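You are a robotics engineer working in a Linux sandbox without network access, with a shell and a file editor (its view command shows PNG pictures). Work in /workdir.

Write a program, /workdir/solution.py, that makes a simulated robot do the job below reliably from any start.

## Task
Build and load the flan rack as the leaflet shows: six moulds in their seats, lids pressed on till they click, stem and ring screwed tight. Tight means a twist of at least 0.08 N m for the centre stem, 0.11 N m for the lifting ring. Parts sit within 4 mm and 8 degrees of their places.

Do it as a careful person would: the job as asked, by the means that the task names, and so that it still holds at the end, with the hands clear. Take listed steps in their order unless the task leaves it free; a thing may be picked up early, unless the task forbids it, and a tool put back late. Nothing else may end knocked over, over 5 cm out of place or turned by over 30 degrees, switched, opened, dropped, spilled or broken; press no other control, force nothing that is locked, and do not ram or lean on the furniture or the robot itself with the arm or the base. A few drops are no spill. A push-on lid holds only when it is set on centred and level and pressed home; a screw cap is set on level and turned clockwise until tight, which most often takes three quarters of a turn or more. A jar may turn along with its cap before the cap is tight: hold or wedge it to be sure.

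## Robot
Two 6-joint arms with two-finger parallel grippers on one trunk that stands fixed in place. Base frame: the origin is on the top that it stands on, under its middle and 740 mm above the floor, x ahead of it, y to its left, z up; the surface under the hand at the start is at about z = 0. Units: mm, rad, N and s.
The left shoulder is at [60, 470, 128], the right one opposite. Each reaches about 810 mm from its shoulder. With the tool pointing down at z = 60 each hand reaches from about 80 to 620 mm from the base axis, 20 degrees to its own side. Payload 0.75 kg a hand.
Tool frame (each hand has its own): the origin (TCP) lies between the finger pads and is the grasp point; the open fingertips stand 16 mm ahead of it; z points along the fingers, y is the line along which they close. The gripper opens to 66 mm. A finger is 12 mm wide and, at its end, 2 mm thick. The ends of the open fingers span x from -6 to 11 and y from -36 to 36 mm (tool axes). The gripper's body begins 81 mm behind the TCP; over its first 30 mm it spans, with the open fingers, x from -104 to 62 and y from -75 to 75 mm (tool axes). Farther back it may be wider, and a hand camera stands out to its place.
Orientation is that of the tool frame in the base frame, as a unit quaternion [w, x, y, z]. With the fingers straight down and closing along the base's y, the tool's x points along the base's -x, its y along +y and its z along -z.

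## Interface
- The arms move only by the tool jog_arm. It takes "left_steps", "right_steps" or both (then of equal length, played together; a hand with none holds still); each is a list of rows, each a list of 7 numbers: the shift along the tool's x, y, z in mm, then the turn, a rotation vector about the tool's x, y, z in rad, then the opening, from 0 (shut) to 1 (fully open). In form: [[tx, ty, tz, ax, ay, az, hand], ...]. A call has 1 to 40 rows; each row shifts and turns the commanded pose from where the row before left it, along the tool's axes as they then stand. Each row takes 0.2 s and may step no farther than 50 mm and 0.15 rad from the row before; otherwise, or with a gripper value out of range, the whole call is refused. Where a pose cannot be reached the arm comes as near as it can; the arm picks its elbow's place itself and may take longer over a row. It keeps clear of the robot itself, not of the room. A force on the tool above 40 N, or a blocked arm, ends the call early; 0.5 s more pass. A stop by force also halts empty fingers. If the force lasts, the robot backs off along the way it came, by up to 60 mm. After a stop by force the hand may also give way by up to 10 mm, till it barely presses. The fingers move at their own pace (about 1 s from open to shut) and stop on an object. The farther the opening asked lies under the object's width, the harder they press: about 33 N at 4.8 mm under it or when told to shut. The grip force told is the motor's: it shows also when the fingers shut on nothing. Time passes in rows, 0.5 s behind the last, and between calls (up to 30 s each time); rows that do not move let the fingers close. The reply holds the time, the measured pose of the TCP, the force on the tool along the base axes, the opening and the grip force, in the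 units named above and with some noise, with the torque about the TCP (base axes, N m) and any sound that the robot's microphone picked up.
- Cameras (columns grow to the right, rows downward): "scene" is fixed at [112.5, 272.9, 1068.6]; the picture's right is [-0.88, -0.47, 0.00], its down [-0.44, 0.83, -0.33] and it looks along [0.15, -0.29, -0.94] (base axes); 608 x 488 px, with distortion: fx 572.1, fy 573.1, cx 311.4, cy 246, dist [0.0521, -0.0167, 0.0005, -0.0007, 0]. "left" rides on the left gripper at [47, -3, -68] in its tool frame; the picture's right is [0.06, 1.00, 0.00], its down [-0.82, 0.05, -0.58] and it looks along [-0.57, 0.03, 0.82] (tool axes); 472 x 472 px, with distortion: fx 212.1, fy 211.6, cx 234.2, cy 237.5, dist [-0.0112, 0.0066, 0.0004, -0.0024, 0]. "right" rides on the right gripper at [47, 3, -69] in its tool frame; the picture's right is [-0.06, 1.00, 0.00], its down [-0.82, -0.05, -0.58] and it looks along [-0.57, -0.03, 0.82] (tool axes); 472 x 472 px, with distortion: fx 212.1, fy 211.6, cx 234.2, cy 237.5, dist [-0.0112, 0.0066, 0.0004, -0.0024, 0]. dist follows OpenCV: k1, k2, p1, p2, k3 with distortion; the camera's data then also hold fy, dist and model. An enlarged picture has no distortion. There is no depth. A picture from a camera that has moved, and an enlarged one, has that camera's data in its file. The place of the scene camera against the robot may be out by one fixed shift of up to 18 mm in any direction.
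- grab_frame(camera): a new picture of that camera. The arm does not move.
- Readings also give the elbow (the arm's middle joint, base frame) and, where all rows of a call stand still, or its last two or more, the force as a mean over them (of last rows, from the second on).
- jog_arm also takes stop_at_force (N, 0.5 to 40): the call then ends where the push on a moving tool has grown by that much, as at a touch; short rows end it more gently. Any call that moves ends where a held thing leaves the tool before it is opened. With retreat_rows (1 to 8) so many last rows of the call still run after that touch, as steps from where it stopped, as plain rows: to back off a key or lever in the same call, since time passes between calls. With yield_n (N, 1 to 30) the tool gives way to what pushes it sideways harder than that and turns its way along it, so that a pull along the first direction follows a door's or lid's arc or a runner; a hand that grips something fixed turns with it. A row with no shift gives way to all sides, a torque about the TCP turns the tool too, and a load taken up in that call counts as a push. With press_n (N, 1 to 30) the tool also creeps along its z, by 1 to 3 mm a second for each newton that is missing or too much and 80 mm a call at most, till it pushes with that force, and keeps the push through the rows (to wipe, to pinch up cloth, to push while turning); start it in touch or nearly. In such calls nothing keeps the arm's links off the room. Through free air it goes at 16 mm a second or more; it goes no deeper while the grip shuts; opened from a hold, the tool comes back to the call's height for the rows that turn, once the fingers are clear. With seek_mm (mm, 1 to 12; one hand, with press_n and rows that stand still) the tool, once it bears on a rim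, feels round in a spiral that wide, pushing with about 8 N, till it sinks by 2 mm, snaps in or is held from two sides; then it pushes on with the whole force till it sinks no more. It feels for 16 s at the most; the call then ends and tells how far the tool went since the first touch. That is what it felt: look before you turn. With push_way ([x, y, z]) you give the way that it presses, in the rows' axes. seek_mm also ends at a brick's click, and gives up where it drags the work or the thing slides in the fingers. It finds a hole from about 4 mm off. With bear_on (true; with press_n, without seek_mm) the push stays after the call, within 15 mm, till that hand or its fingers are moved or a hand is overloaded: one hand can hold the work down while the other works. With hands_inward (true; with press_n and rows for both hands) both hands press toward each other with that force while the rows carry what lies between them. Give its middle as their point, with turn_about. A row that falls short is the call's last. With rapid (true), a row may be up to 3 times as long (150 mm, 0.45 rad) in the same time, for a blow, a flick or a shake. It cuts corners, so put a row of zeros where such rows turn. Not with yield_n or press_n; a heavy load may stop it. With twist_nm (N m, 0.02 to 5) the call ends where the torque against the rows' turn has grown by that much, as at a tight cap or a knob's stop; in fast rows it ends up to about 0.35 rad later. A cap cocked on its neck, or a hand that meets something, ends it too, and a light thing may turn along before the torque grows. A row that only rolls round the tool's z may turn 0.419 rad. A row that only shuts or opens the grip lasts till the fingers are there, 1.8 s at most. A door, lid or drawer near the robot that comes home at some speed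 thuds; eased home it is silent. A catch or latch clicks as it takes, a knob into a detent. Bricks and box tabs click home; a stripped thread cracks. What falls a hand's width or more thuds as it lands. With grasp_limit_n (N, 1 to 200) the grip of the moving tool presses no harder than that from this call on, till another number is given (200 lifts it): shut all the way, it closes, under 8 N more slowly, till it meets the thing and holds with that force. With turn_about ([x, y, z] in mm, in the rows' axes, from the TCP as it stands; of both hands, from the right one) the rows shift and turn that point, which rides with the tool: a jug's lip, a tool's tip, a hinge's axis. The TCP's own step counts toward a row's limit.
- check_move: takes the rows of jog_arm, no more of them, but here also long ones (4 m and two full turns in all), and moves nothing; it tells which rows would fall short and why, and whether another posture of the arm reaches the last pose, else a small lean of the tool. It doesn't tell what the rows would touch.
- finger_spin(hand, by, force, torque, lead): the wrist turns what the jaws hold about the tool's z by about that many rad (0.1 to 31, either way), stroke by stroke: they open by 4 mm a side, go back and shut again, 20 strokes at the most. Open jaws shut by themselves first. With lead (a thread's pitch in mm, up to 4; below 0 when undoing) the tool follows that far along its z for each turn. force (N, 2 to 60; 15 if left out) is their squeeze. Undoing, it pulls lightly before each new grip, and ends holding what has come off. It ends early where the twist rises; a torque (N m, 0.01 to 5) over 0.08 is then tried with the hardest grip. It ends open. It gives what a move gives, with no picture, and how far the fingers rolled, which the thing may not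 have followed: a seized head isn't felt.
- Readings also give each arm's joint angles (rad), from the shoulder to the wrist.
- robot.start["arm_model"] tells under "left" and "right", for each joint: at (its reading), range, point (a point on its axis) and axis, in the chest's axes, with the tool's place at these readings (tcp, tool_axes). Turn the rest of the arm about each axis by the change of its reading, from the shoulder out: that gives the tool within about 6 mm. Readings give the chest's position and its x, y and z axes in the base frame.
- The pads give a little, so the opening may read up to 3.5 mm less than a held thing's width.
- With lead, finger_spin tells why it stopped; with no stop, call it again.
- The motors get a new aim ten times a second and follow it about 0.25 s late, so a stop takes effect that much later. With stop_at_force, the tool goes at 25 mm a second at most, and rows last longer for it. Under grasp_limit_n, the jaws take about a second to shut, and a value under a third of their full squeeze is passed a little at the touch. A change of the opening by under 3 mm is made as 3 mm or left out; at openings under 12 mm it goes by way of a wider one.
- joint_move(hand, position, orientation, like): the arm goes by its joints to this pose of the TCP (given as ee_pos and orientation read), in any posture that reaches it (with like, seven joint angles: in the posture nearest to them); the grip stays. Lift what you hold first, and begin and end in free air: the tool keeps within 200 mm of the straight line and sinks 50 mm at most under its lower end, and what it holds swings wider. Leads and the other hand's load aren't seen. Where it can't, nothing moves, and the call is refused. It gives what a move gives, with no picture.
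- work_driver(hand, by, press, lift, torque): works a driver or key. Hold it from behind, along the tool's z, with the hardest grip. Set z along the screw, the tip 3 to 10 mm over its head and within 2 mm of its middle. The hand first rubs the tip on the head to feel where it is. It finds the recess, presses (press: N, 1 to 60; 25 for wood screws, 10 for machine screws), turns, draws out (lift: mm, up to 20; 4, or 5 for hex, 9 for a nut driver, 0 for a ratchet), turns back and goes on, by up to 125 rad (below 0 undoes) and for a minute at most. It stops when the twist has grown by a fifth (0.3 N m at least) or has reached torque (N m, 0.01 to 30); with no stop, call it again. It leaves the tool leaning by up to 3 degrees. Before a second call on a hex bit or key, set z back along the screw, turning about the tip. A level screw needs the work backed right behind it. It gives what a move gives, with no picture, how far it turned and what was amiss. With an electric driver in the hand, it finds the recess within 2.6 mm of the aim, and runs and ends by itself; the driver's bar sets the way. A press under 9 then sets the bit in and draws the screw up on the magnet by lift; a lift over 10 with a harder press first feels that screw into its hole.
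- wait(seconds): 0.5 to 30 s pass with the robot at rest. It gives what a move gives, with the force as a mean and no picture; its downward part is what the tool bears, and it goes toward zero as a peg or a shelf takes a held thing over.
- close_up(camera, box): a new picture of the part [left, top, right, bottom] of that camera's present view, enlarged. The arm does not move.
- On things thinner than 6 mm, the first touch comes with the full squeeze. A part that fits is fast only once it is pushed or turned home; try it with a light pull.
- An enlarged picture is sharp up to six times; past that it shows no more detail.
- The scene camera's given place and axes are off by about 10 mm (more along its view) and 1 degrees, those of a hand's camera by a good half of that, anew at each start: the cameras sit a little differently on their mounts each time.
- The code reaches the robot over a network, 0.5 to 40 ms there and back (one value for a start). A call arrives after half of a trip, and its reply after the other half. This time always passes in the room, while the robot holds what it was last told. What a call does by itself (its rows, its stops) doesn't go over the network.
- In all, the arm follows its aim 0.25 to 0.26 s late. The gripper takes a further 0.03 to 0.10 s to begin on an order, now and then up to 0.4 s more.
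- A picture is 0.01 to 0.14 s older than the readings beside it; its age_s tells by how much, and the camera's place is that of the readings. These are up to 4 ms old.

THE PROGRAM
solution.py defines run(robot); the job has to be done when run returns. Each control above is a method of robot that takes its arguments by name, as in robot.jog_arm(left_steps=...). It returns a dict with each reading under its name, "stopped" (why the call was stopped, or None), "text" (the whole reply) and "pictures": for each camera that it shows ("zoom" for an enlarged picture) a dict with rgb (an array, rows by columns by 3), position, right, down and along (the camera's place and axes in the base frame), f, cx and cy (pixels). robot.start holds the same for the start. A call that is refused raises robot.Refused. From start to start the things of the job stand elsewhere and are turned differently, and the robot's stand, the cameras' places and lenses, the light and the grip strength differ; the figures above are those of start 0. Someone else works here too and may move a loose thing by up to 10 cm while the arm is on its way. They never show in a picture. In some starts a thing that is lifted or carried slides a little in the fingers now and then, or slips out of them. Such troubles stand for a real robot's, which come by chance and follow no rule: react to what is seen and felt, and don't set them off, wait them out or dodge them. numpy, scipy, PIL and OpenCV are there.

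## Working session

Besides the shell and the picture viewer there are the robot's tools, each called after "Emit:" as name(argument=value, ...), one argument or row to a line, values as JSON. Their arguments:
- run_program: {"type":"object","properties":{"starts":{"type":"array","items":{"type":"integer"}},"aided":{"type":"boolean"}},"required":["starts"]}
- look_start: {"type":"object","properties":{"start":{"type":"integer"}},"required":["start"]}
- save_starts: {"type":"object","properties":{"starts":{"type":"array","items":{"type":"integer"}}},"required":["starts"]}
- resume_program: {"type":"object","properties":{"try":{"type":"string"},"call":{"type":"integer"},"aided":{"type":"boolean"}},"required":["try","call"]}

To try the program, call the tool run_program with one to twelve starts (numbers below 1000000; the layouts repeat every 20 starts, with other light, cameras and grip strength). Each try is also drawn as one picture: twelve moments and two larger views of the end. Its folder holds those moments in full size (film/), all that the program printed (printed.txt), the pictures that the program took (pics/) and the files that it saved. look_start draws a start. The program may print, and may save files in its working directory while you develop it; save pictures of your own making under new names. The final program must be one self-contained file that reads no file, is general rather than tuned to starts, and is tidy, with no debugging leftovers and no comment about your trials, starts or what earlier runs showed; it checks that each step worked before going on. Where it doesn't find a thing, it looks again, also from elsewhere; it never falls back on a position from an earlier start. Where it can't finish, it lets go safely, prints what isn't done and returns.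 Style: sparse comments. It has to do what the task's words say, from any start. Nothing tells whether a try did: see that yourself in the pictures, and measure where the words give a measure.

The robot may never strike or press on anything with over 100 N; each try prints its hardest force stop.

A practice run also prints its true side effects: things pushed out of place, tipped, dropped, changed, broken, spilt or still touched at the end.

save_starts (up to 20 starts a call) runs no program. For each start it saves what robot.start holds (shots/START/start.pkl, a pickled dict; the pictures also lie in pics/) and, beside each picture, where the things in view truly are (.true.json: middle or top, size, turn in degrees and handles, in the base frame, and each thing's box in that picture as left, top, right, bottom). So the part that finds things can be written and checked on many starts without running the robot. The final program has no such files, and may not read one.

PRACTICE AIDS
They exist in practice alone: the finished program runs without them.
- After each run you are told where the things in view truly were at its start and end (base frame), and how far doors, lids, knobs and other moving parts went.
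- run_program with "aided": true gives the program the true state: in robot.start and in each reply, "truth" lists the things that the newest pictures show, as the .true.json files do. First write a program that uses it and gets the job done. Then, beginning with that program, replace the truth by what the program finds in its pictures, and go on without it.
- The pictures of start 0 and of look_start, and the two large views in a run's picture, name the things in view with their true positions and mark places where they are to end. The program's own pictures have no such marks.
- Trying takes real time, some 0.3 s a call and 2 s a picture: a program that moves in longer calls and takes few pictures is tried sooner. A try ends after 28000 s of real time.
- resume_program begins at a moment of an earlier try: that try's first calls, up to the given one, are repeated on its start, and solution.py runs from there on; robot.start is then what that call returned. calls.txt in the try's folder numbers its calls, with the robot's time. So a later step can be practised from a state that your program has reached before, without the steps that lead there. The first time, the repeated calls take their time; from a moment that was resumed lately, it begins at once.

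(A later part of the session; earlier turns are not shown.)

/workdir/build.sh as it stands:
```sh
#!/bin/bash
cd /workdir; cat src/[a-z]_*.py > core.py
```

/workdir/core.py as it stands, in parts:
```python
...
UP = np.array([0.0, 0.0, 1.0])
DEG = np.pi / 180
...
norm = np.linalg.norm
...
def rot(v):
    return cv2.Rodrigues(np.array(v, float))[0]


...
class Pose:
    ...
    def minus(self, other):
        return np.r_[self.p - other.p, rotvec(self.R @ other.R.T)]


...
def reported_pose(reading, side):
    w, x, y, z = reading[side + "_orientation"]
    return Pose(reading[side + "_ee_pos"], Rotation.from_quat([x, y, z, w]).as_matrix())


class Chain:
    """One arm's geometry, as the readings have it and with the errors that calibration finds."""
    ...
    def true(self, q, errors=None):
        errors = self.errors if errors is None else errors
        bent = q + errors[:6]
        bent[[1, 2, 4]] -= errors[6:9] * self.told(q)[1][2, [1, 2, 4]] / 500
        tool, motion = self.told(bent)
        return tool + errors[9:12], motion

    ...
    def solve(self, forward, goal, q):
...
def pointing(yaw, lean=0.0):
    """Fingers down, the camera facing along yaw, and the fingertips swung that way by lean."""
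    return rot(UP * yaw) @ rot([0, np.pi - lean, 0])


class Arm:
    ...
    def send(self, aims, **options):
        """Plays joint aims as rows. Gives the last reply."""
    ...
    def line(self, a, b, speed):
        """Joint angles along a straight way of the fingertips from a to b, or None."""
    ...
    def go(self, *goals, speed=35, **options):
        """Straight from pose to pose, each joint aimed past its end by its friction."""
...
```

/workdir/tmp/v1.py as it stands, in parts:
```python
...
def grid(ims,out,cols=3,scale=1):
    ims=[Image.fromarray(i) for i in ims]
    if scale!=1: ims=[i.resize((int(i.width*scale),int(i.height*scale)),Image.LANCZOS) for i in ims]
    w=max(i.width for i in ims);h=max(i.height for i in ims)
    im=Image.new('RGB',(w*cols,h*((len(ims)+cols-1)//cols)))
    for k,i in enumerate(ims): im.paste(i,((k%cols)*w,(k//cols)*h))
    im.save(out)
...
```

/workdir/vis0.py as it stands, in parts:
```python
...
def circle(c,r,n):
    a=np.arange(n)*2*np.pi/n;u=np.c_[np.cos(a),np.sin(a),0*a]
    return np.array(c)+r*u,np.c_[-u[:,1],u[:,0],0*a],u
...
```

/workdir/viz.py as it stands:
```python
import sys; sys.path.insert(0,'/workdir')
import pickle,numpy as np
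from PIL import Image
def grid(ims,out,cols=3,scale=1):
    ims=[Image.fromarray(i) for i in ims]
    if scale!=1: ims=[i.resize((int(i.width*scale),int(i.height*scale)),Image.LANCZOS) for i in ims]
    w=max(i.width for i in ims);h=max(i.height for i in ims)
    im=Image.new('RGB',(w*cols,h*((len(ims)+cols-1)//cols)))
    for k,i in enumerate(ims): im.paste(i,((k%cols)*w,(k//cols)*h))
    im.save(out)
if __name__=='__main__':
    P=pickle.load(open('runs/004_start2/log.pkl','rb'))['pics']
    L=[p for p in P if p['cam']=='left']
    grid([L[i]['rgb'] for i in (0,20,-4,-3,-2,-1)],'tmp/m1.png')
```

Emit:
run_program(
  starts=[10,13,12,18,7,5],
)

```text
start 10: the program ran to its end; ended at 262 s after 277 calls; force stops 0; side effects: none; picture: runs/008_start10/film.png
truly, at the start (base frame, mm): footed flan rack middle [216.0, 108.0, 15.0], turned -2.0 degrees; pillar middle [235.0, 290.0, 47.0], turned -90.0 degrees; pillar middle [325.0, 290.0, 47.0], turned -90.0 degrees; pillar middle [415.0, 290.0, 47.0], turned -90.0 degrees; upper flan rack middle [406.0, 7.0, 20.0], turned -94.0 degrees; flan mould middle [230.0, 465.0, 28.0], turned -90.0 degrees; flan mould middle [248.0, 397.0, 28.0], turned -7.0 degrees; flan mould middle [325.0, 465.0, 28.0], turned -90.0 degrees; flan mould middle [325.0, 377.0, 28.0], turned -90.0 degrees; flan mould middle [420.0, 465.0, 28.0], turned -90.0 degrees; flan mould middle [420.0, 377.0, 28.0], turned -90.0 degrees; stem sleeve middle [499.0, -366.0, 9.0], turned 91.0 degrees; mould lid middle [231.0, -258.0, 19.0], turned -88.0 degrees; mould lid middle [235.0, -348.0, 19.0], turned -88.0 degrees; mould lid middle [326.0, -254.0, 19.0], turned -88.0 degrees; mould lid middle [339.0, -392.0, 16.0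], turned 120.0 degrees
truly, at the end (base frame, mm): footed flan rack middle [216.0, 108.0, 15.0], turned -2.0 degrees; pillar middle [235.0, 290.0, 47.0], turned -90.0 degrees; pillar middle [325.0, 290.0, 47.0], turned -90.0 degrees; pillar middle [415.0, 290.0, 47.0], turned -90.0 degrees; upper flan rack middle [406.0, 7.0, 20.0], turned -94.0 degrees; flan mould middle [230.0, 465.0, 28.0], turned -90.0 degrees; flan mould middle [248.0, 397.0, 28.0], turned -7.0 degrees; flan mould middle [325.0, 465.0, 28.0], turned -90.0 degrees; flan mould middle [325.0, 377.0, 28.0], turned -90.0 degrees; flan mould middle [420.0, 465.0, 28.0], turned -90.0 degrees; flan mould middle [420.0, 377.0, 28.0], turned -90.0 degrees; stem sleeve middle [499.0, -366.0, 9.0], turned 91.0 degrees; mould lid middle [231.0, -258.0, 19.0], turned -88.0 degrees; mould lid middle [235.0, -348.0, 19.0], turned -88.0 degrees; mould lid middle [326.0, -254.0, 19.0], turned -88.0 degrees; mould lid middle [339.0, -392.0, 16.0], turned 120.0 degrees
left 0.86 [212.99 108.2    0.  ] 10 10
right 0.87 [213.01 108.21   0.  ] 10 10

start 13: the program ran to its end; ended at 0 s after 1 calls; force stops 0; side effects: none; picture: runs/008_start13/film.png
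truly, at the start (base frame, mm): footed flan rack middle [222.0, 44.0, 15.0], turned -6.0 degrees; pillar middle [237.0, 240.0, 47.0], turned -92.0 degrees; pillar middle [327.0, 237.0, 47.0], turned -92.0 degrees; pillar middle [417.0, 234.0, 47.0], turned -92.0 degrees; upper flan rack middle [418.0, -62.0, 20.0], turned -94.0 degrees; flan mould middle [238.0, 415.0, 28.0], turned -92.0 degrees; flan mould middle [231.0, 314.0, 28.0], turned -175.0 degrees; flan mould middle [333.0, 412.0, 28.0], turned -92.0 degrees; flan mould middle [330.0, 324.0, 28.0], turned -92.0 degrees; flan mould middle [428.0, 409.0, 28.0], turned -92.0 degrees; flan mould middle [481.0, 204.0, 24.0], turned 180.0 degrees; stem sleeve middle [399.0, -186.0, 17.0], turned 116.0 degrees; mould lid middle [221.0, -312.0, 19.0], turned 118.0 degrees; mould lid middle [230.0, -397.0, 19.0], turned -90.0 degrees; mould lid middle [415.0, -308.0, 19.0], turned 56.0 degrees; mould lid middle [348.0, -421.0, 19.0], turned -53.0 degrees
truly, at the end (base frame, mm): footed flan rack middle [222.0, 44.0, 15.0], turned -6.0 degrees; pillar middle [237.0, 240.0, 47.0], turned -92.0 degrees; pillar middle [327.0, 237.0, 47.0], turned -92.0 degrees; pillar middle [417.0, 234.0, 47.0], turned -92.0 degrees; upper flan rack middle [418.0, -62.0, 20.0], turned -94.0 degrees; flan mould middle [238.0, 415.0, 28.0], turned -92.0 degrees; flan mould middle [231.0, 314.0, 28.0], turned -175.0 degrees; flan mould middle [333.0, 412.0, 28.0], turned -92.0 degrees; flan mould middle [330.0, 324.0, 28.0], turned -92.0 degrees; flan mould middle [428.0, 409.0, 28.0], turned -92.0 degrees; flan mould middle [481.0, 204.0, 24.0], turned 180.0 degrees; stem sleeve middle [399.0, -186.0, 17.0], turned 116.0 degrees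; mould lid middle [221.0, -312.0, 19.0], turned 118.0 degrees; mould lid middle [230.0, -397.0, 19.0], turned -90.0 degrees; mould lid middle [415.0, -308.0, 19.0], turned 56.0 degrees; mould lid middle [348.0, -421.0, 19.0], turned -53.0 degrees
cent call last):
  File "solution.py", line 29, in run
    R.go(Pose([250,-330,230],pointing(0)))
    ~~~~^^^^^^^^^^^^^^^^^^^^^^^^^^^^^^^^^^
  File "/workdir/core.py", line 672, in go
    return self.send(self.in_steps(aims) + aims[-1:], **options)
           ~~~~~~~~~^^^^^^^^^^^^^^^^^^^^^^^^^^^^^^^^^^^^^^^^^^^^
  File "/workdir/core.py", line 621, in send
    reply = self.robot.jog_arm(**{self.side + "_steps": rows[first:first + 40]}, **options)
           ~~~~~~~~~~~~^^
Refused: 1.0015151515151515 is not a number from 0 to 1

start 12: the program ran to its end; ended at 0 s after 1 calls; force stops 0; side effects: none; picture: runs/008_start12/film.png
truly, at the start (base frame, mm): footed flan rack middle [223.0, 84.0, 15.0], turned -8.0 degrees; pillar middle [235.0, 240.0, 47.0], turned -90.0 degrees; pillar middle [325.0, 240.0, 47.0], turned -90.0 degrees; pillar middle [415.0, 240.0, 47.0], turned -90.0 degrees; upper flan rack middle [419.0, -40.0, 20.0], turned -94.0 degrees; flan mould middle [230.0, 415.0, 28.0], turned -90.0 degrees; flan mould middle [245.0, 311.0, 28.0], turned 175.0 degrees; flan mould middle [325.0, 415.0, 28.0], turned -90.0 degrees; flan mould middle [325.0, 327.0, 28.0], turned -90.0 degrees; flan mould middle [420.0, 415.0, 28.0], turned -90.0 degrees; flan mould middle [420.0, 327.0, 28.0], turned -90.0 degrees; stem sleeve middle [496.0, -207.0, 9.0], turned 92.0 degrees; mould lid middle [235.0, -296.0, 19.0], turned -123.0 degrees; mould lid middle [230.0, -397.0, 19.0], turned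 -90.0 degrees; mould lid middle [325.0, -307.0, 19.0], turned -90.0 degrees; mould lid middle [348.0, -398.0, 19.0], turned 165.0 degrees
truly, at the end (base frame, mm): footed flan rack middle [223.0, 84.0, 15.0], turned -8.0 degrees; pillar middle [235.0, 240.0, 47.0], turned -90.0 degrees; pillar middle [325.0, 240.0, 47.0], turned -90.0 degrees; pillar middle [415.0, 240.0, 47.0], turned -90.0 degrees; upper flan rack middle [419.0, -40.0, 20.0], turned -94.0 degrees; flan mould middle [230.0, 415.0, 28.0], turned -90.0 degrees; flan mould middle [245.0, 311.0, 28.0], turned 175.0 degrees; flan mould middle [325.0, 415.0, 28.0], turned -90.0 degrees; flan mould middle [325.0, 327.0, 28.0], turned -90.0 degrees; flan mould middle [420.0, 415.0, 28.0], turned -90.0 degrees; flan mould middle [420.0, 327.0, 28.0], turned -90.0 degrees; stem sleeve middle [496.0, -207.0, 9.0], turned 92.0 degrees; mould lid middle [235.0, -296.0, 19.0], turned -123.0 degrees; mould lid middle [230.0, -397.0, 19.0], turned -90.0 degrees; mould lid middle [325.0, -307.0, 19.0], turned -90.0 degrees; mould lid middle [348.0, -398.0, 19.0], turned 165.0 degrees
cent call last):
  File "solution.py", line 29, in run
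    R.go(Pose([250,-330,230],pointing(0)))
    ~~~~^^^^^^^^^^^^^^^^^^^^^^^^^^^^^^^^^^
  File "/workdir/core.py", line 672, in go
    return self.send(self.in_steps(aims) + aims[-1:], **options)
           ~~~~~~~~~^^^^^^^^^^^^^^^^^^^^^^^^^^^^^^^^^^^^^^^^^^^^
  File "/workdir/core.py", line 621, in send
    reply = self.robot.jog_arm(**{self.side + "_steps": rows[first:first + 40]}, **options)
           ~~~~~~~~~~~~^^
Refused: 1.0015151515151515 is not a number from 0 to 1

start 18: the program ran to its end; ended at 258 s after 277 calls; force stops 0; side effects: none; picture: runs/008_start18/film.png
truly, at the start (base frame, mm): footed flan rack middle [361.0, 100.0, 15.0], turned 86.0 degrees; pillar middle [285.0, 240.0, 47.0], turned -90.0 degrees; pillar middle [375.0, 240.0, 47.0], turned -90.0 degrees; pillar middle [465.0, 240.0, 47.0], turned -90.0 degrees; upper flan rack middle [460.0, -80.0, 20.0], turned -90.0 degrees; flan mould middle [296.0, 415.0, 28.0], turned 41.0 degrees; flan mould middle [262.0, 326.0, 28.0], turned -75.0 degrees; flan mould middle [375.0, 415.0, 28.0], turned -90.0 degrees; flan mould middle [375.0, 327.0, 28.0], turned -90.0 degrees; flan mould middle [470.0, 327.0, 28.0], turned -90.0 degrees; stem sleeve middle [366.0, -174.0, 9.0], turned 4.0 degrees; mould lid middle [280.0, -307.0, 19.0], turned -90.0 degrees; mould lid middle [278.0, -447.0, 16.0], turned 23.0 degrees; mould lid middle [375.0, -307.0, 19.0], turned -90.0 degrees; mould lid middle [375.0, -397.0, 19.0], turned -90.0 degrees; mould lid middle [477.0, -287.0, 19.0], turned 21.0 degrees
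truly, at the end (base frame, mm): footed flan rack middle [361.0, 100.0, 15.0], turned 86.0 degrees; pillar middle [285.0, 240.0, 47.0], turned -90.0 degrees; pillar middle [375.0, 240.0, 47.0], turned -90.0 degrees; pillar middle [465.0, 240.0, 47.0], turned -90.0 degrees; upper flan rack middle [460.0, -80.0, 20.0], turned -90.0 degrees; flan mould middle [296.0, 415.0, 28.0], turned 41.0 degrees; flan mould middle [262.0, 326.0, 28.0], turned -75.0 degrees; flan mould middle [375.0, 415.0, 28.0], turned -90.0 degrees; flan mould middle [375.0, 327.0, 28.0], turned -90.0 degrees; flan mould middle [470.0, 415.0, 28.0], turned -90.0 degrees; flan mould middle [470.0, 327.0, 28.0], turned -90.0 degrees; stem sleeve middle [366.0, -174.0, 9.0], turned 4.0 degrees; mould lid middle [280.0, -307.0, 19.0], turned -90.0 degrees; mould lid middle [278.0, -447.0, 16.0], turned 23.0 degrees; mould lid middle [375.0, -307.0, 19.0], turned -90.0 degrees; mould lid middle [375.0, -397.0, 19.0], turned -90.0 degrees
left 0.85 [354.14  97.97   0.  ] 10 10
right 0.89 [354.18  97.99   0.  ] 10 10

start 7: the program ran to its end; ended at 264 s after 277 calls; force stops 0; side effects: none; picture: runs/008_start7/film.png
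truly, at the start (base frame, mm): footed flan rack middle [286.0, 67.0, 15.0], turned -90.0 degrees; pillar middle [273.0, 235.0, 47.0], turned -94.0 degrees; pillar middle [363.0, 229.0, 47.0], turned -94.0 degrees; pillar middle [453.0, 223.0, 47.0], turned -94.0 degrees; upper flan rack middle [470.0, -63.0, 20.0], turned -88.0 degrees; flan mould middle [289.0, 399.0, 28.0], turned 1.0 degrees; flan mould middle [290.0, 312.0, 28.0], turned 47.0 degrees; flan mould middle [375.0, 403.0, 28.0], turned -94.0 degrees; flan mould middle [369.0, 316.0, 28.0], turned -94.0 degrees; flan mould middle [470.0, 397.0, 28.0], turned -94.0 degrees; flan mould middle [464.0, 309.0, 28.0], turned -94.0 degrees; stem sleeve middle [426.0, -236.0, 25.0], turned -118.0 degrees; mould lid middle [295.0, -340.0, 19.0], turned -80.0 degrees; mould lid middle [311.0, -428.0, 19.0], turned -80.0 degrees; mould lid middle [388.0, -323.0, 19.0], turned -80.0 degrees; mould lid middle [398.0, -437.0, 19.0], turned -162.0 degrees
truly, at the end (base frame, mm): footed flan rack middle [286.0, 67.0, 15.0], turned -90.0 degrees; pillar middle [273.0, 235.0, 47.0], turned -94.0 degrees; pillar middle [363.0, 229.0, 47.0], turned -94.0 degrees; pillar middle [453.0, 223.0, 47.0], turned -94.0 degrees; upper flan rack middle [470.0, -63.0, 20.0], turned -88.0 degrees; flan mould middle [289.0, 399.0, 28.0], turned 1.0 degrees; flan mould middle [290.0, 312.0, 28.0], turned 47.0 degrees; flan mould middle [375.0, 403.0, 28.0], turned -94.0 degrees; flan mould middle [369.0, 316.0, 28.0], turned -94.0 degrees; flan mould middle [470.0, 397.0, 28.0], turned -94.0 degrees; flan mould middle [464.0, 309.0, 28.0], turned -94.0 degrees; stem sleeve middle [426.0, -236.0, 25.0], turned -118.0 degrees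; mould lid middle [295.0, -340.0, 19.0], turned -80.0 degrees; mould lid middle [311.0, -428.0, 19.0], turned -80.0 degrees; mould lid middle [388.0, -323.0, 19.0], turned -80.0 degrees; mould lid middle [398.0, -437.0, 19.0], turned -162.0 degrees
left 0.87 [302.77  69.34   0.  ] 10 10
right 0.85 [302.73  69.34   0.  ] 10 10

start 5: the program ran to its end; ended at 266 s after 277 calls; force stops 0; side effects: none; picture: runs/008_start5/film.png
truly, at the start (base frame, mm): footed flan rack middle [225.0, 83.0, 15.0], turned -177.0 degrees; pillar middle [230.0, 277.0, 47.0], turned -92.0 degrees; pillar middle [320.0, 275.0, 47.0], turned -92.0 degrees; pillar middle [410.0, 272.0, 47.0], turned -92.0 degrees; upper flan rack middle [415.0, 7.0, 20.0], turned -93.0 degrees; flan mould middle [230.0, 452.0, 28.0], turned -92.0 degrees; flan mould middle [227.0, 364.0, 28.0], turned -92.0 degrees; flan mould middle [325.0, 450.0, 28.0], turned -92.0 degrees; flan mould middle [322.0, 362.0, 28.0], turned -92.0 degrees; flan mould middle [420.0, 447.0, 28.0], turned -92.0 degrees; flan mould middle [417.0, 359.0, 28.0], turned -92.0 degrees; stem sleeve middle [299.0, -191.0, 25.0], turned -117.0 degrees; mould lid middle [230.0, -278.0, 19.0], turned -86.0 degrees; mould lid middle [235.0, -368.0, 19.0], turned -86.0 degrees; mould lid middle [324.0, -272.0, 19.0], turned -86.0 degrees; mould lid middle [401.0, -360.0, 19.0], turned -87.0 degrees
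truly, at the end (base frame, mm): footed flan rack middle [225.0, 83.0, 15.0], turned -177.0 degrees; pillar middle [230.0, 277.0, 47.0], turned -92.0 degrees; pillar middle [320.0, 275.0, 47.0], turned -92.0 degrees; pillar middle [410.0, 272.0, 47.0], turned -92.0 degrees; upper flan rack middle [415.0, 7.0, 20.0], turned -93.0 degrees; flan mould middle [230.0, 452.0, 28.0], turned -92.0 degrees; flan mould middle [227.0, 364.0, 28.0], turned -92.0 degrees; flan mould middle [325.0, 450.0, 28.0], turned -92.0 degrees; flan mould middle [322.0, 362.0, 28.0], turned -92.0 degrees; flan mould middle [420.0, 447.0, 28.0], turned -92.0 degrees; flan mould middle [417.0, 359.0, 28.0], turned -92.0 degrees; stem sleeve middle [299.0, -191.0, 25.0], turned -117.0 degrees; mould lid middle [235.0, -368.0, 19.0], turned -86.0 degrees; mould lid middle [324.0, -272.0, 19.0], turned -86.0 degrees; mould lid middle [401.0, -360.0, 19.0], turned -87.0 degrees; mould lid middle [434.0, -252.0, 19.0], turned 61.0 degrees
left 0.86 [233.79  89.19   0.  ] 10 10
right 0.87 [233.74  89.17   0.  ] 10 10
```

```bash
cd /workdir; sed -i 's/self.grip = self.opening$/self.grip = FULL_OPENING/' src/g_arm.py; ./build.sh; python3 -c "import matplotlib" ; cat > tmp/d2.py <<'E'
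from dev import *
im=np.full((760,1500,3),255,np.uint8)
for r,sn in enumerate((10,18,7,5)):
    L=pickle.load(open(f'runs/008_start{sn}/fric.pkl','rb'))
    A=np.array([l[0] for l in L])*1e3;Q=np.array([l[1] for l in L])*1e3
    for j in range(5):
        a=A[40*j:40*j+40,j];q=Q[40*j:40*j+40,j];o=a[0];s=(8,3.5,3.5,8,8)[j]
        for v,c in ((a,(0,0,255)),(q,(255,0,0))):
            for i,y in enumerate(v-o): cv2.circle(im,(j*300+10+i*7,int(r*190+125-y*s)),2,c,-1)
grid([im],'tmp/m1.png',1)
E
python3 -m tmp.d2
```

```text
Traceback (most recent call last):
  File "<string>", line 1, in <module>
    import matplotlib
ModuleNotFoundError: No module named 'matplotlib'
```

View /workdir/tmp/m1.png

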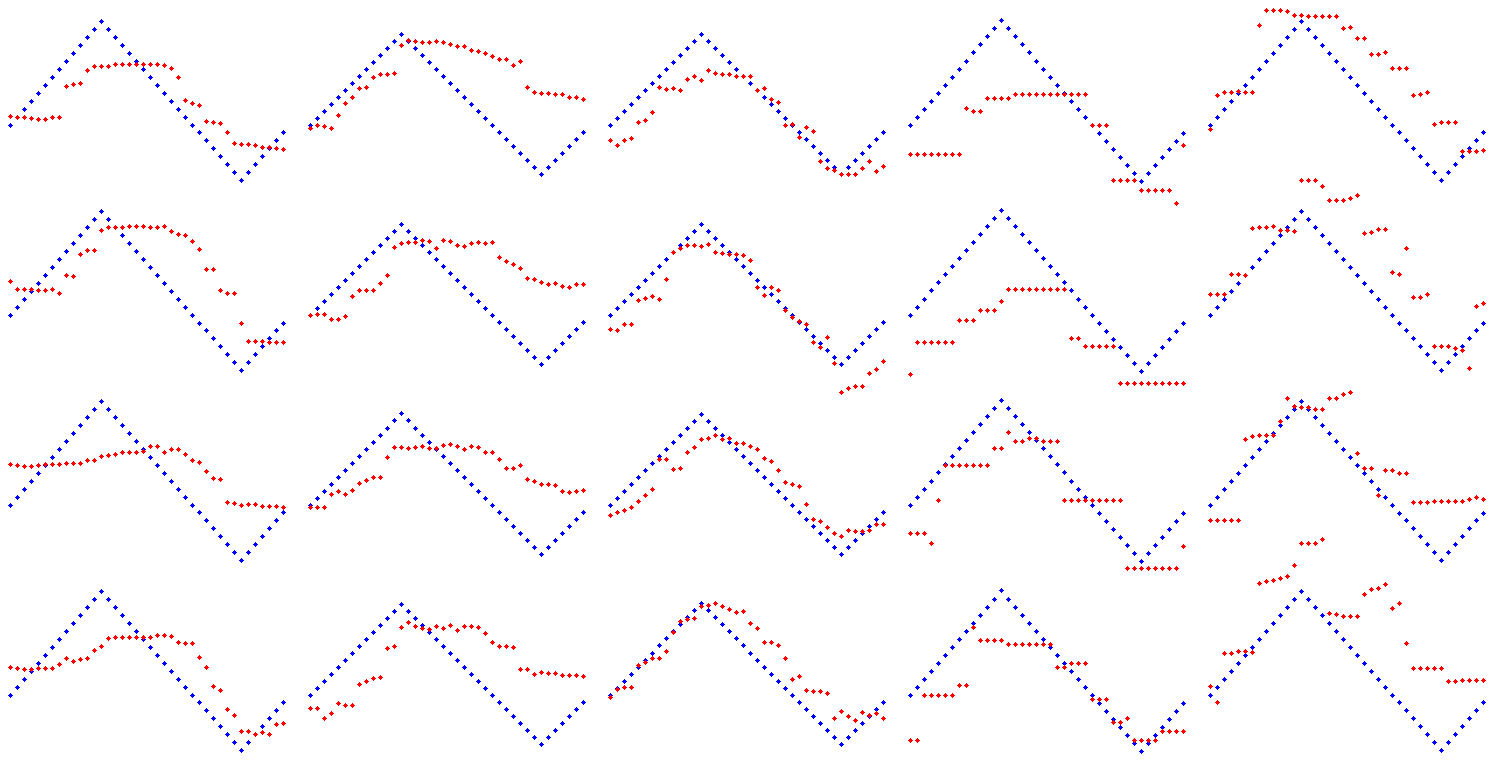

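```bash
cd /workdir; cat > tmp/d2.py <<'E'
from dev import *
im=np.full((900,1500,3),255,np.uint8)
for r,sn in enumerate((10,7)):
    L=pickle.load(open(f'runs/008_start{sn}/fric.pkl','rb'))
    A=np.array([l[0] for l in L])*1e3;Q=np.array([l[1] for l in L])*1e3
    for j in range(6):
        s=(4,2.5,2.5,4,4,4)[j]
        for v,c in ((A[:,j],(0,0,255)),(Q[:,j],(255,0,0))):
            for i,y in enumerate(v-A[0,j]): cv2.circle(im,(int(r*750+10+i*3.6),int(j*150+95-y*s)),1,c,-1)
grid([im],'tmp/m1.png',1)
E
python3 -m tmp.d2
```

```text
(no output)
```

View /workdir/tmp/m1.png

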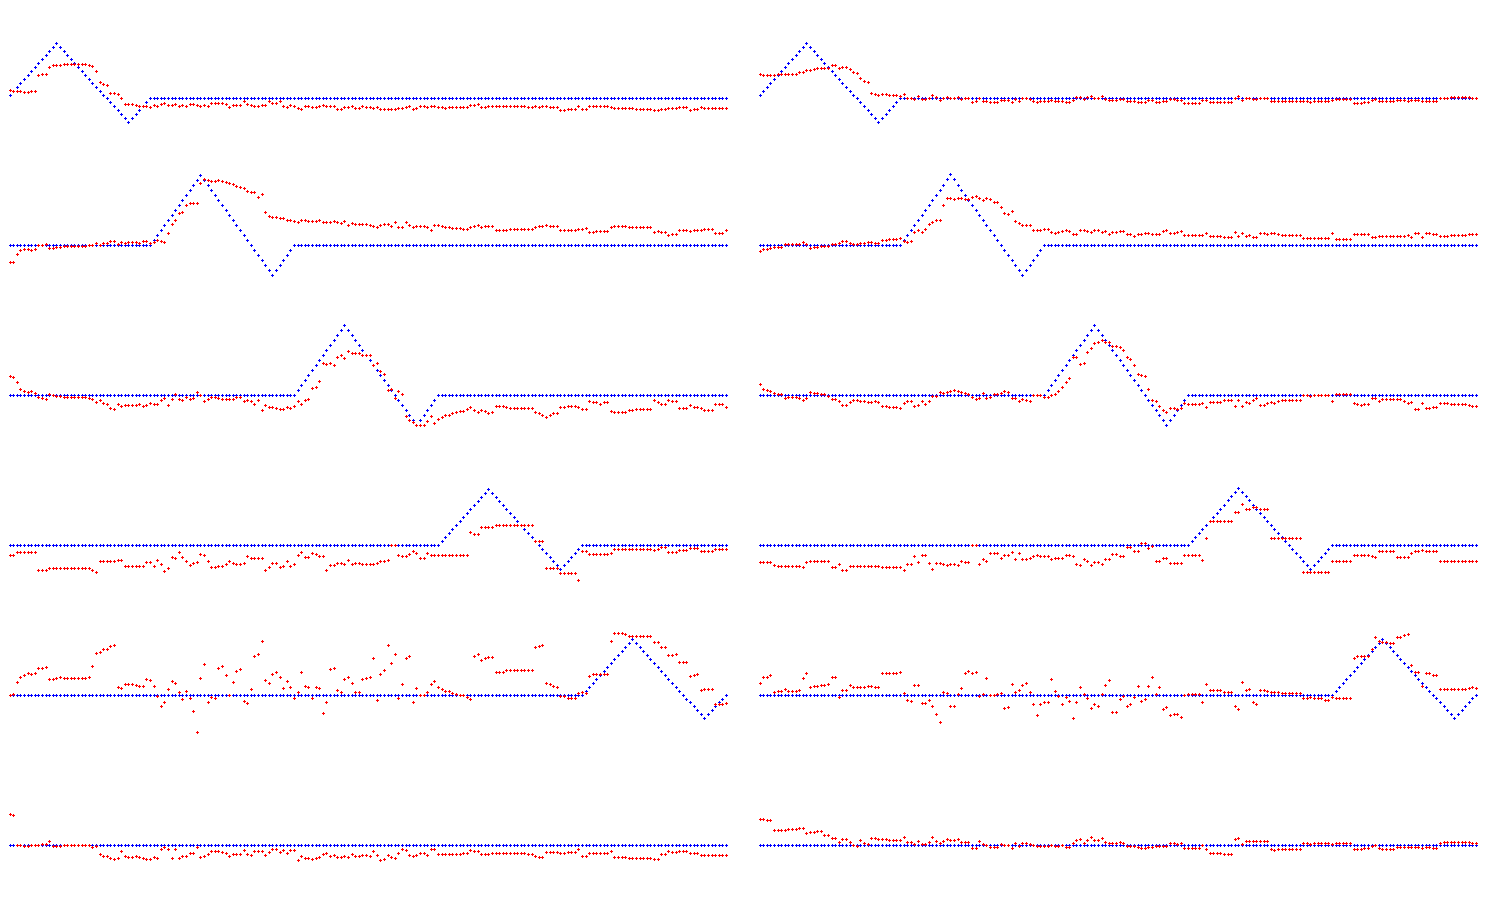

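```bash
cd /workdir; cp solution.py tmp/survey_prog.py; cat > solution.py <<'E'
import sys; sys.path.insert(0,'/workdir')
from core import *
import pickle,time,traceback
def run(robot):
    R=Arm(robot,'right');R.go(Pose([230,-30,170],pointing(1.2)));log=[]
    def raw(rows,**k):
        r=robot.jog_arm(right_steps=rows,**k);log.append((rows,{k:v for k,v in r.items() if k!='pictures'}))
    Z=[0,0,0,0,0,0,1]
    for i in range(25):raw([Z])
    for d in (.01,.1,.5,2):
        for i in range(25):raw([[0,0,d,0,0,0,1]])
    for i in range(25):raw([[0,0,-1,0,0,0,1]]*2+[Z])
    for i in range(25):raw([[0,0,0,0,0,.1*(-1)**(i//6),1]])
    for i in range(25):raw([[0,0,1,0,0,0,1]],stop_at_force=20)
    for i in range(25):raw([[.25*(-1)**(i//12),0,0,0,0,0,1]])
    pickle.dump((robot.start,log),open('fric.pkl','wb'))
    print(robot.check_move(right_steps=[[-300,0,0,0,0,0,1]])['text'])
E
```

```text
(no output)
```

Emit:
run_program(
  starts=[10],
)

```text
start 10: the program ran to its end; ended at 178 s after 227 calls; force stops 0; side effects: none; picture: runs/009_start10/film.png
truly, at the start (base frame, mm): footed flan rack middle [216.0, 108.0, 15.0], turned -2.0 degrees; pillar middle [235.0, 290.0, 47.0], turned -90.0 degrees; pillar middle [325.0, 290.0, 47.0], turned -90.0 degrees; pillar middle [415.0, 290.0, 47.0], turned -90.0 degrees; upper flan rack middle [406.0, 7.0, 20.0], turned -94.0 degrees; flan mould middle [230.0, 465.0, 28.0], turned -90.0 degrees; flan mould middle [248.0, 397.0, 28.0], turned -7.0 degrees; flan mould middle [325.0, 465.0, 28.0], turned -90.0 degrees; flan mould middle [325.0, 377.0, 28.0], turned -90.0 degrees; flan mould middle [420.0, 465.0, 28.0], turned -90.0 degrees; flan mould middle [420.0, 377.0, 28.0], turned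 -90.0 degrees; stem sleeve middle [499.0, -366.0, 9.0], turned 91.0 degrees; mould lid middle [231.0, -258.0, 19.0], turned -88.0 degrees; mould lid middle [235.0, -348.0, 19.0], turned -88.0 degrees; mould lid middle [326.0, -254.0, 19.0], turned -88.0 degrees; mould lid middle [339.0, -392.0, 16.0], turned 120.0 degrees
truly, at the end (base frame, mm): footed flan rack middle [216.0, 108.0, 15.0], turned -2.0 degrees; pillar middle [235.0, 290.0, 47.0], turned -90.0 degrees; pillar middle [325.0, 290.0, 47.0], turned -90.0 degrees; pillar middle [415.0, 290.0, 47.0], turned -90.0 degrees; upper flan rack middle [406.0, 7.0, 20.0], turned -94.0 degrees; flan mould middle [230.0, 465.0, 28.0], turned -90.0 degrees; flan mould middle [248.0, 397.0, 28.0], turned -7.0 degrees; flan mould middle [325.0, 465.0, 28.0], turned -90.0 degrees; flan mould middle [325.0, 377.0, 28.0], turned -90.0 degrees; flan mould middle [420.0, 465.0, 28.0], turned -90.0 degrees; flan mould middle [420.0, 377.0, 28.0], turned -90.0 degrees; stem sleeve middle [499.0, -366.0, 9.0], turned 91.0 degrees; mould lid middle [231.0, -258.0, 19.0], turned -88.0 degrees; mould lid middle [235.0, -348.0, 19.0], turned -88.0 degrees; mould lid middle [326.0, -254.0, 19.0], turned -88.0 degrees; mould lid middle [339.0, -392.0, 16.0], turned 120.0 degrees
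right hand would fall short: row 1 (row 1: the arm is stretched; short by 208.0 mm and 0.0 rad; no clear posture reaches the last pose from here)
```

```bash
cd /workdir; cat > tmp/d3.py <<'E'
from dev import *
st,L=pickle.load(open(sorted(glob.glob('runs/*/fric.pkl'))[-1],'rb'));ch=Chain(st,'right')
im=np.full((900,1500,3),255,np.uint8)
aim=reported_pose(L[24][1],'right');E=[]
for rows,r in L:
    for row in rows: aim=aim@Pose(row[:3],rot(row[3:6]))
    e=reported_pose(r,'right').minus(aim);T=rot(-UP*1.2);E.append(np.r_[T@e[:3],T@e[3:]*1e3])
E=np.array(E)
for j in range(6):
    s=(25,25,10,5,5,5)[j];cv2.line(im,(0,j*150+75),(1500,j*150+75),(200,200,200))
    for i,y in enumerate(E[:,j]): cv2.circle(im,(int(10+i*6.5),int(j*150+75-y*s)),2,(255,0,0) if i//25%2 else (0,0,255),-1)
grid([im],'tmp/m1.png',1)
E
python3 -m tmp.d3
```

```text
(no output)
```

View /workdir/tmp/m1.png

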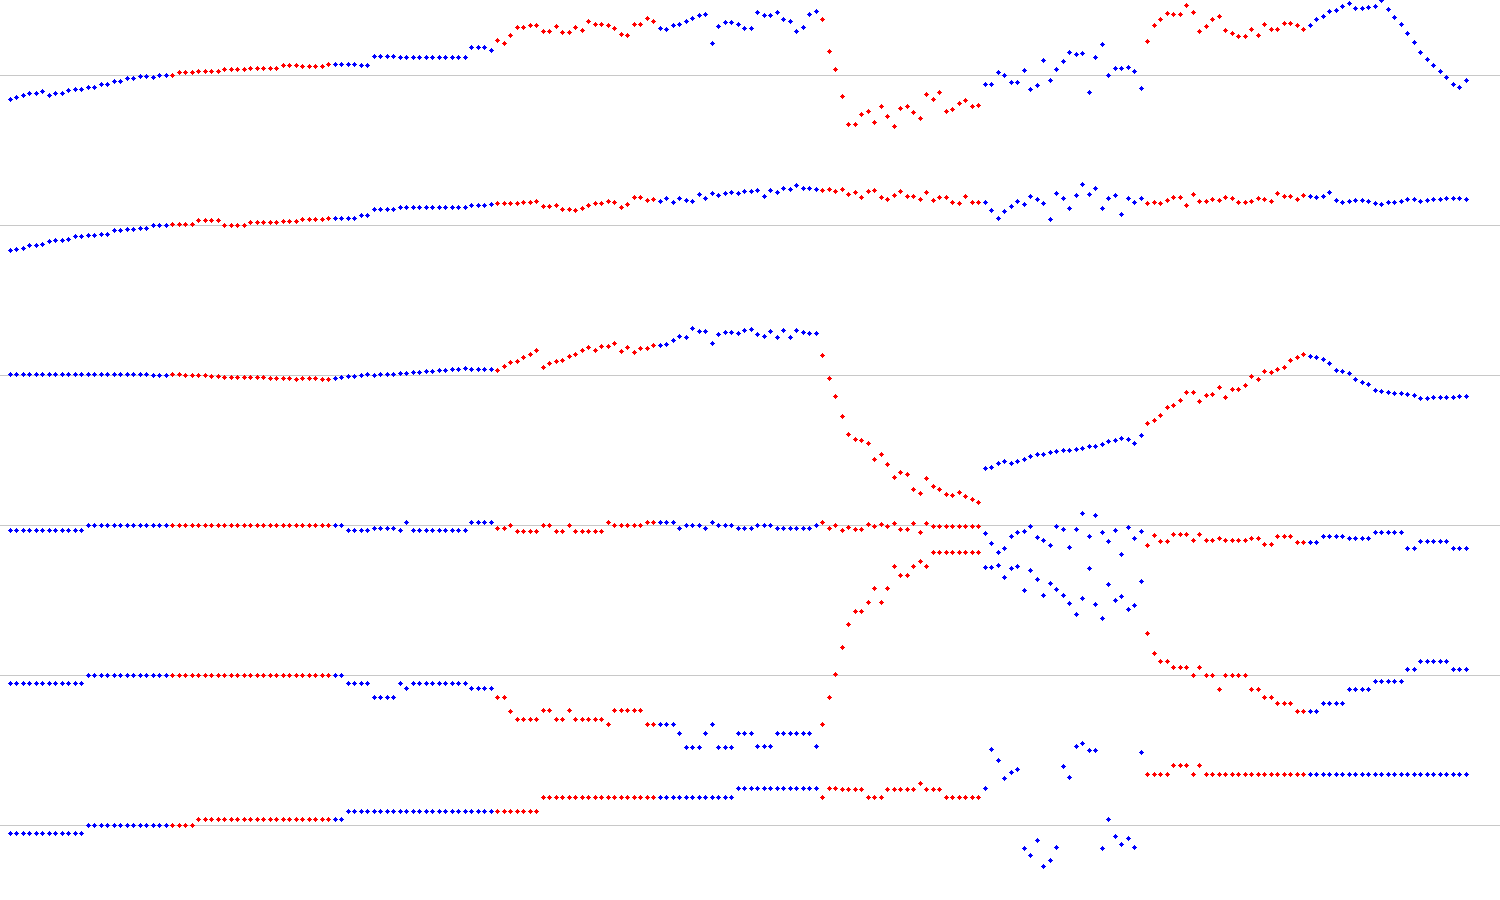

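```bash
cd /workdir; cat > solution.py <<'E'
import sys; sys.path.insert(0,'/workdir')
from core import *
import pickle,time,traceback
np.set_printoptions(precision=1,suppress=True,linewidth=200)
def glide(self,goal,point,var,tol=.35):
    H=[]
    for n in range(20):
        pose,J=self.chain.true(self.q);miss=np.r_[goal(point)-pose(point),goal.minus(pose)[3:]];H.append(np.r_[miss[:3],(self.aim-self.q)*1e3])
        J[:3]+=np.cross(J[3:].T,pose(point)-pose.p).T;e=norm(miss[:2])
        if e<tol and miss[2]>-1: break
        want=miss*[.8,.8,1,.3,.3,.5];want[2]=np.clip(miss[2],-2.5 if e<1.2 else -1,0)
        if var==0:
            want[3:]=0;d=np.linalg.solve(J,want)
            if abs(d[0])>.0004:
                s=np.sign(d[0]);d+=np.linalg.solve(J,np.r_[J[:3,0]*s*max(.003-s*(self.aim-self.q)[0],0),0,0,0])
        else:
            W=np.array([1/.2,1/.2,1/.5,100,100,200])**2;lam=np.array([1/.001,50,50 if var==1 else 500,20,20,20])**2
            d=np.linalg.solve(J.T*W@J+np.diag(lam),J.T*W@want)
            if abs(d[0])>.001: s=np.sign(d[0]);d[0]+=s*max(.003-s*(self.aim-self.q)[0],0)
            else: d[0]=-.5*(self.aim-self.q)[0]
        aim=self.aim+d;self.send([aim]);self.aim=aim
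    return n,e,H
def run(robot):
    R=Arm(robot,'right');rng=np.random.default_rng(0);P=np.array([0,0,40.]);S={0:[],1:[],2:[]};HH=[]
    for k in range(27):
        g=Pose(np.array([230,-30,110])+rng.normal(0,20,3)*[1,1,.5],pointing(rng.uniform(0,2.5)));R.go(g+UP*40,g+UP*8)
        n,e,H=glide(R,g,P,k%3);t=norm(R.pose.minus(g)[3:5])/DEG;z=R.pose.minus(g)[2];HH.append(H)
        J=R.chain.true(R.q)[1];d=np.linalg.solve(J,[0,0,-2,0,0,0]);R.send([R.aim+d,R.aim+2*d])
        S[k%3].append((n,e,norm((R.pose(P)-g(P))[:2]),t,z,R.pose.minus(g)[2]-z))
    for v in S: print(v,*np.array(S[v]).T[:3],np.abs(S[v]).max(0)[3:5],np.mean(S[v],0)[5])
    pickle.dump(HH,open('H.pkl','wb'))
E
```

```text
(no output)
```

Emit:
run_program(
  starts=[10,5],
)

```text
start 10: the program ran to its end; ended at 362 s after 387 calls; force stops 0; side effects: none; picture: runs/010_start10/film.png
truly, at the start (base frame, mm): footed flan rack middle [216.0, 108.0, 15.0], turned -2.0 degrees; pillar middle [235.0, 290.0, 47.0], turned -90.0 degrees; pillar middle [325.0, 290.0, 47.0], turned -90.0 degrees; pillar middle [415.0, 290.0, 47.0], turned -90.0 degrees; upper flan rack middle [406.0, 7.0, 20.0], turned -94.0 degrees; flan mould middle [230.0, 465.0, 28.0], turned -90.0 degrees; flan mould middle [248.0, 397.0, 28.0], turned -7.0 degrees; flan mould middle [325.0, 465.0, 28.0], turned -90.0 degrees; flan mould middle [325.0, 377.0, 28.0], turned -90.0 degrees; flan mould middle [420.0, 465.0, 28.0], turned -90.0 degrees; flan mould middle [420.0, 377.0, 28.0], turned -90.0 degrees; stem sleeve middle [499.0, -366.0, 9.0], turned 91.0 degrees; mould lid middle [231.0, -258.0, 19.0], turned -88.0 degrees; mould lid middle [235.0, -348.0, 19.0], turned -88.0 degrees; mould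 lid middle [326.0, -254.0, 19.0], turned -88.0 degrees; mould lid middle [339.0, -392.0, 16.0], turned 120.0 degrees
truly, at the end (base frame, mm): footed flan rack middle [216.0, 108.0, 15.0], turned -2.0 degrees; pillar middle [235.0, 290.0, 47.0], turned -90.0 degrees; pillar middle [325.0, 290.0, 47.0], turned -90.0 degrees; pillar middle [415.0, 290.0, 47.0], turned -90.0 degrees; upper flan rack middle [406.0, 7.0, 20.0], turned -94.0 degrees; flan mould middle [230.0, 465.0, 28.0], turned -90.0 degrees; flan mould middle [248.0, 397.0, 28.0], turned -7.0 degrees; flan mould middle [325.0, 465.0, 28.0], turned -90.0 degrees; flan mould middle [325.0, 377.0, 28.0], turned -90.0 degrees; flan mould middle [420.0, 465.0, 28.0], turned -90.0 degrees; flan mould middle [420.0, 377.0, 28.0], turned -90.0 degrees; stem sleeve middle [499.0, -366.0, 9.0], turned 91.0 degrees; mould lid middle [231.0, -258.0, 19.0], turned -88.0 degrees; mould lid middle [326.0, -254.0, 19.0], turned -88.0 degrees; mould lid middle [339.0, -392.0, 16.0], turned 120.0 degrees; mould lid middle [448.0, -260.0, 19.0], turned -119.0 degrees
0 [ 5. 10. 19. 15. 10.  4. 16.  8. 19.] [0.2 0.2 1.1 0.1 0.3 0.2 0.3 0.3 1.6] [0.3 1.7 0.7 2.1 0.5 0.3 0.9 1.5 1.4] [1.1 6.9] -1.866385818988691
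1 [19.  4.  4. 10.  7. 19.  7.  5.  6.] [0.4 0.2 0.1 0.3 0.2 0.4 0.3 0.1 0.3] [1.6 1.  0.5 0.3 0.5 0.7 0.3 0.5 2.2] [0.7 6. ] -2.2004564506138107
2 [19. 19.  6. 19. 19. 19. 12. 19.  6.] [0.3 0.4 0.2 0.3 0.5 1.  0.3 1.1 0.3] [0.6 2.8 0.6 0.8 2.3 0.9 0.7 1.5 1.3] [1.3 4.6] -1.0668674196987462

start 5: the program ran to its end; ended at 338 s after 348 calls; force stops 0; side effects: none; picture: runs/010_start5/film.png
truly, at the start (base frame, mm): footed flan rack middle [225.0, 83.0, 15.0], turned -177.0 degrees; pillar middle [230.0, 277.0, 47.0], turned -92.0 degrees; pillar middle [320.0, 275.0, 47.0], turned -92.0 degrees; pillar middle [410.0, 272.0, 47.0], turned -92.0 degrees; upper flan rack middle [415.0, 7.0, 20.0], turned -93.0 degrees; flan mould middle [230.0, 452.0, 28.0], turned -92.0 degrees; flan mould middle [227.0, 364.0, 28.0], turned -92.0 degrees; flan mould middle [325.0, 450.0, 28.0], turned -92.0 degrees; flan mould middle [322.0, 362.0, 28.0], turned -92.0 degrees; flan mould middle [420.0, 447.0, 28.0], turned -92.0 degrees; flan mould middle [417.0, 359.0, 28.0], turned -92.0 degrees; stem sleeve middle [299.0, -191.0, 25.0], turned -117.0 degrees; mould lid middle [230.0, -278.0, 19.0], turned -86.0 degrees; mould lid middle [235.0, -368.0, 19.0], turned -86.0 degrees; mould lid middle [324.0, -272.0, 19.0], turned -86.0 degrees; mould lid middle [401.0, -360.0, 19.0], turned -87.0 degrees
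truly, at the end (base frame, mm): footed flan rack middle [225.0, 83.0, 15.0], turned -177.0 degrees; pillar middle [230.0, 277.0, 47.0], turned -92.0 degrees; pillar middle [320.0, 275.0, 47.0], turned -92.0 degrees; pillar middle [410.0, 272.0, 47.0], turned -92.0 degrees; upper flan rack middle [415.0, 7.0, 20.0], turned -93.0 degrees; flan mould middle [230.0, 452.0, 28.0], turned -92.0 degrees; flan mould middle [227.0, 364.0, 28.0], turned -92.0 degrees; flan mould middle [325.0, 450.0, 28.0], turned -92.0 degrees; flan mould middle [322.0, 362.0, 28.0], turned -92.0 degrees; flan mould middle [420.0, 447.0, 28.0], turned -92.0 degrees; flan mould middle [417.0, 359.0, 28.0], turned -92.0 degrees; mould lid middle [230.0, -278.0, 19.0], turned -86.0 degrees; mould lid middle [324.0, -272.0, 19.0], turned -86.0 degrees; mould lid middle [401.0, -360.0, 19.0], turned -87.0 degrees; mould lid middle [434.0, -252.0, 19.0], turned 61.0 degrees; mould lid middle [486.0, -374.0, 15.0], turned -7.0 degrees
0 [16.  3. 14.  5. 10.  7. 12.  3.  6.] [0.3 0.3 0.  0.1 0.1 0.3 0.3 0.2 0.3] [0.7 0.2 0.6 0.2 1.9 0.5 3.  0.1 0.7] [1.2 6.3] -3.0880816687993393
1 [15. 13.  9.  6.  8.  6.  3. 19. 19.] [0.3 0.2 0.2 0.3 0.3 0.3 0.3 0.8 1.7] [0.3 0.2 1.8 2.5 2.  1.2 0.8 0.7 1.7] [0.6 6.4] -1.3442715028596064
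2 [19. 19.  5. 18.  5.  4. 16. 10. 19.] [1.3 1.7 0.3 0.3 0.3 0.2 0.2 0.3 1.4] [2.2 0.8 2.3 1.7 0.1 2.  2.8 1.9 1.3] [1.3 5.4] -1.0445022622341373
```

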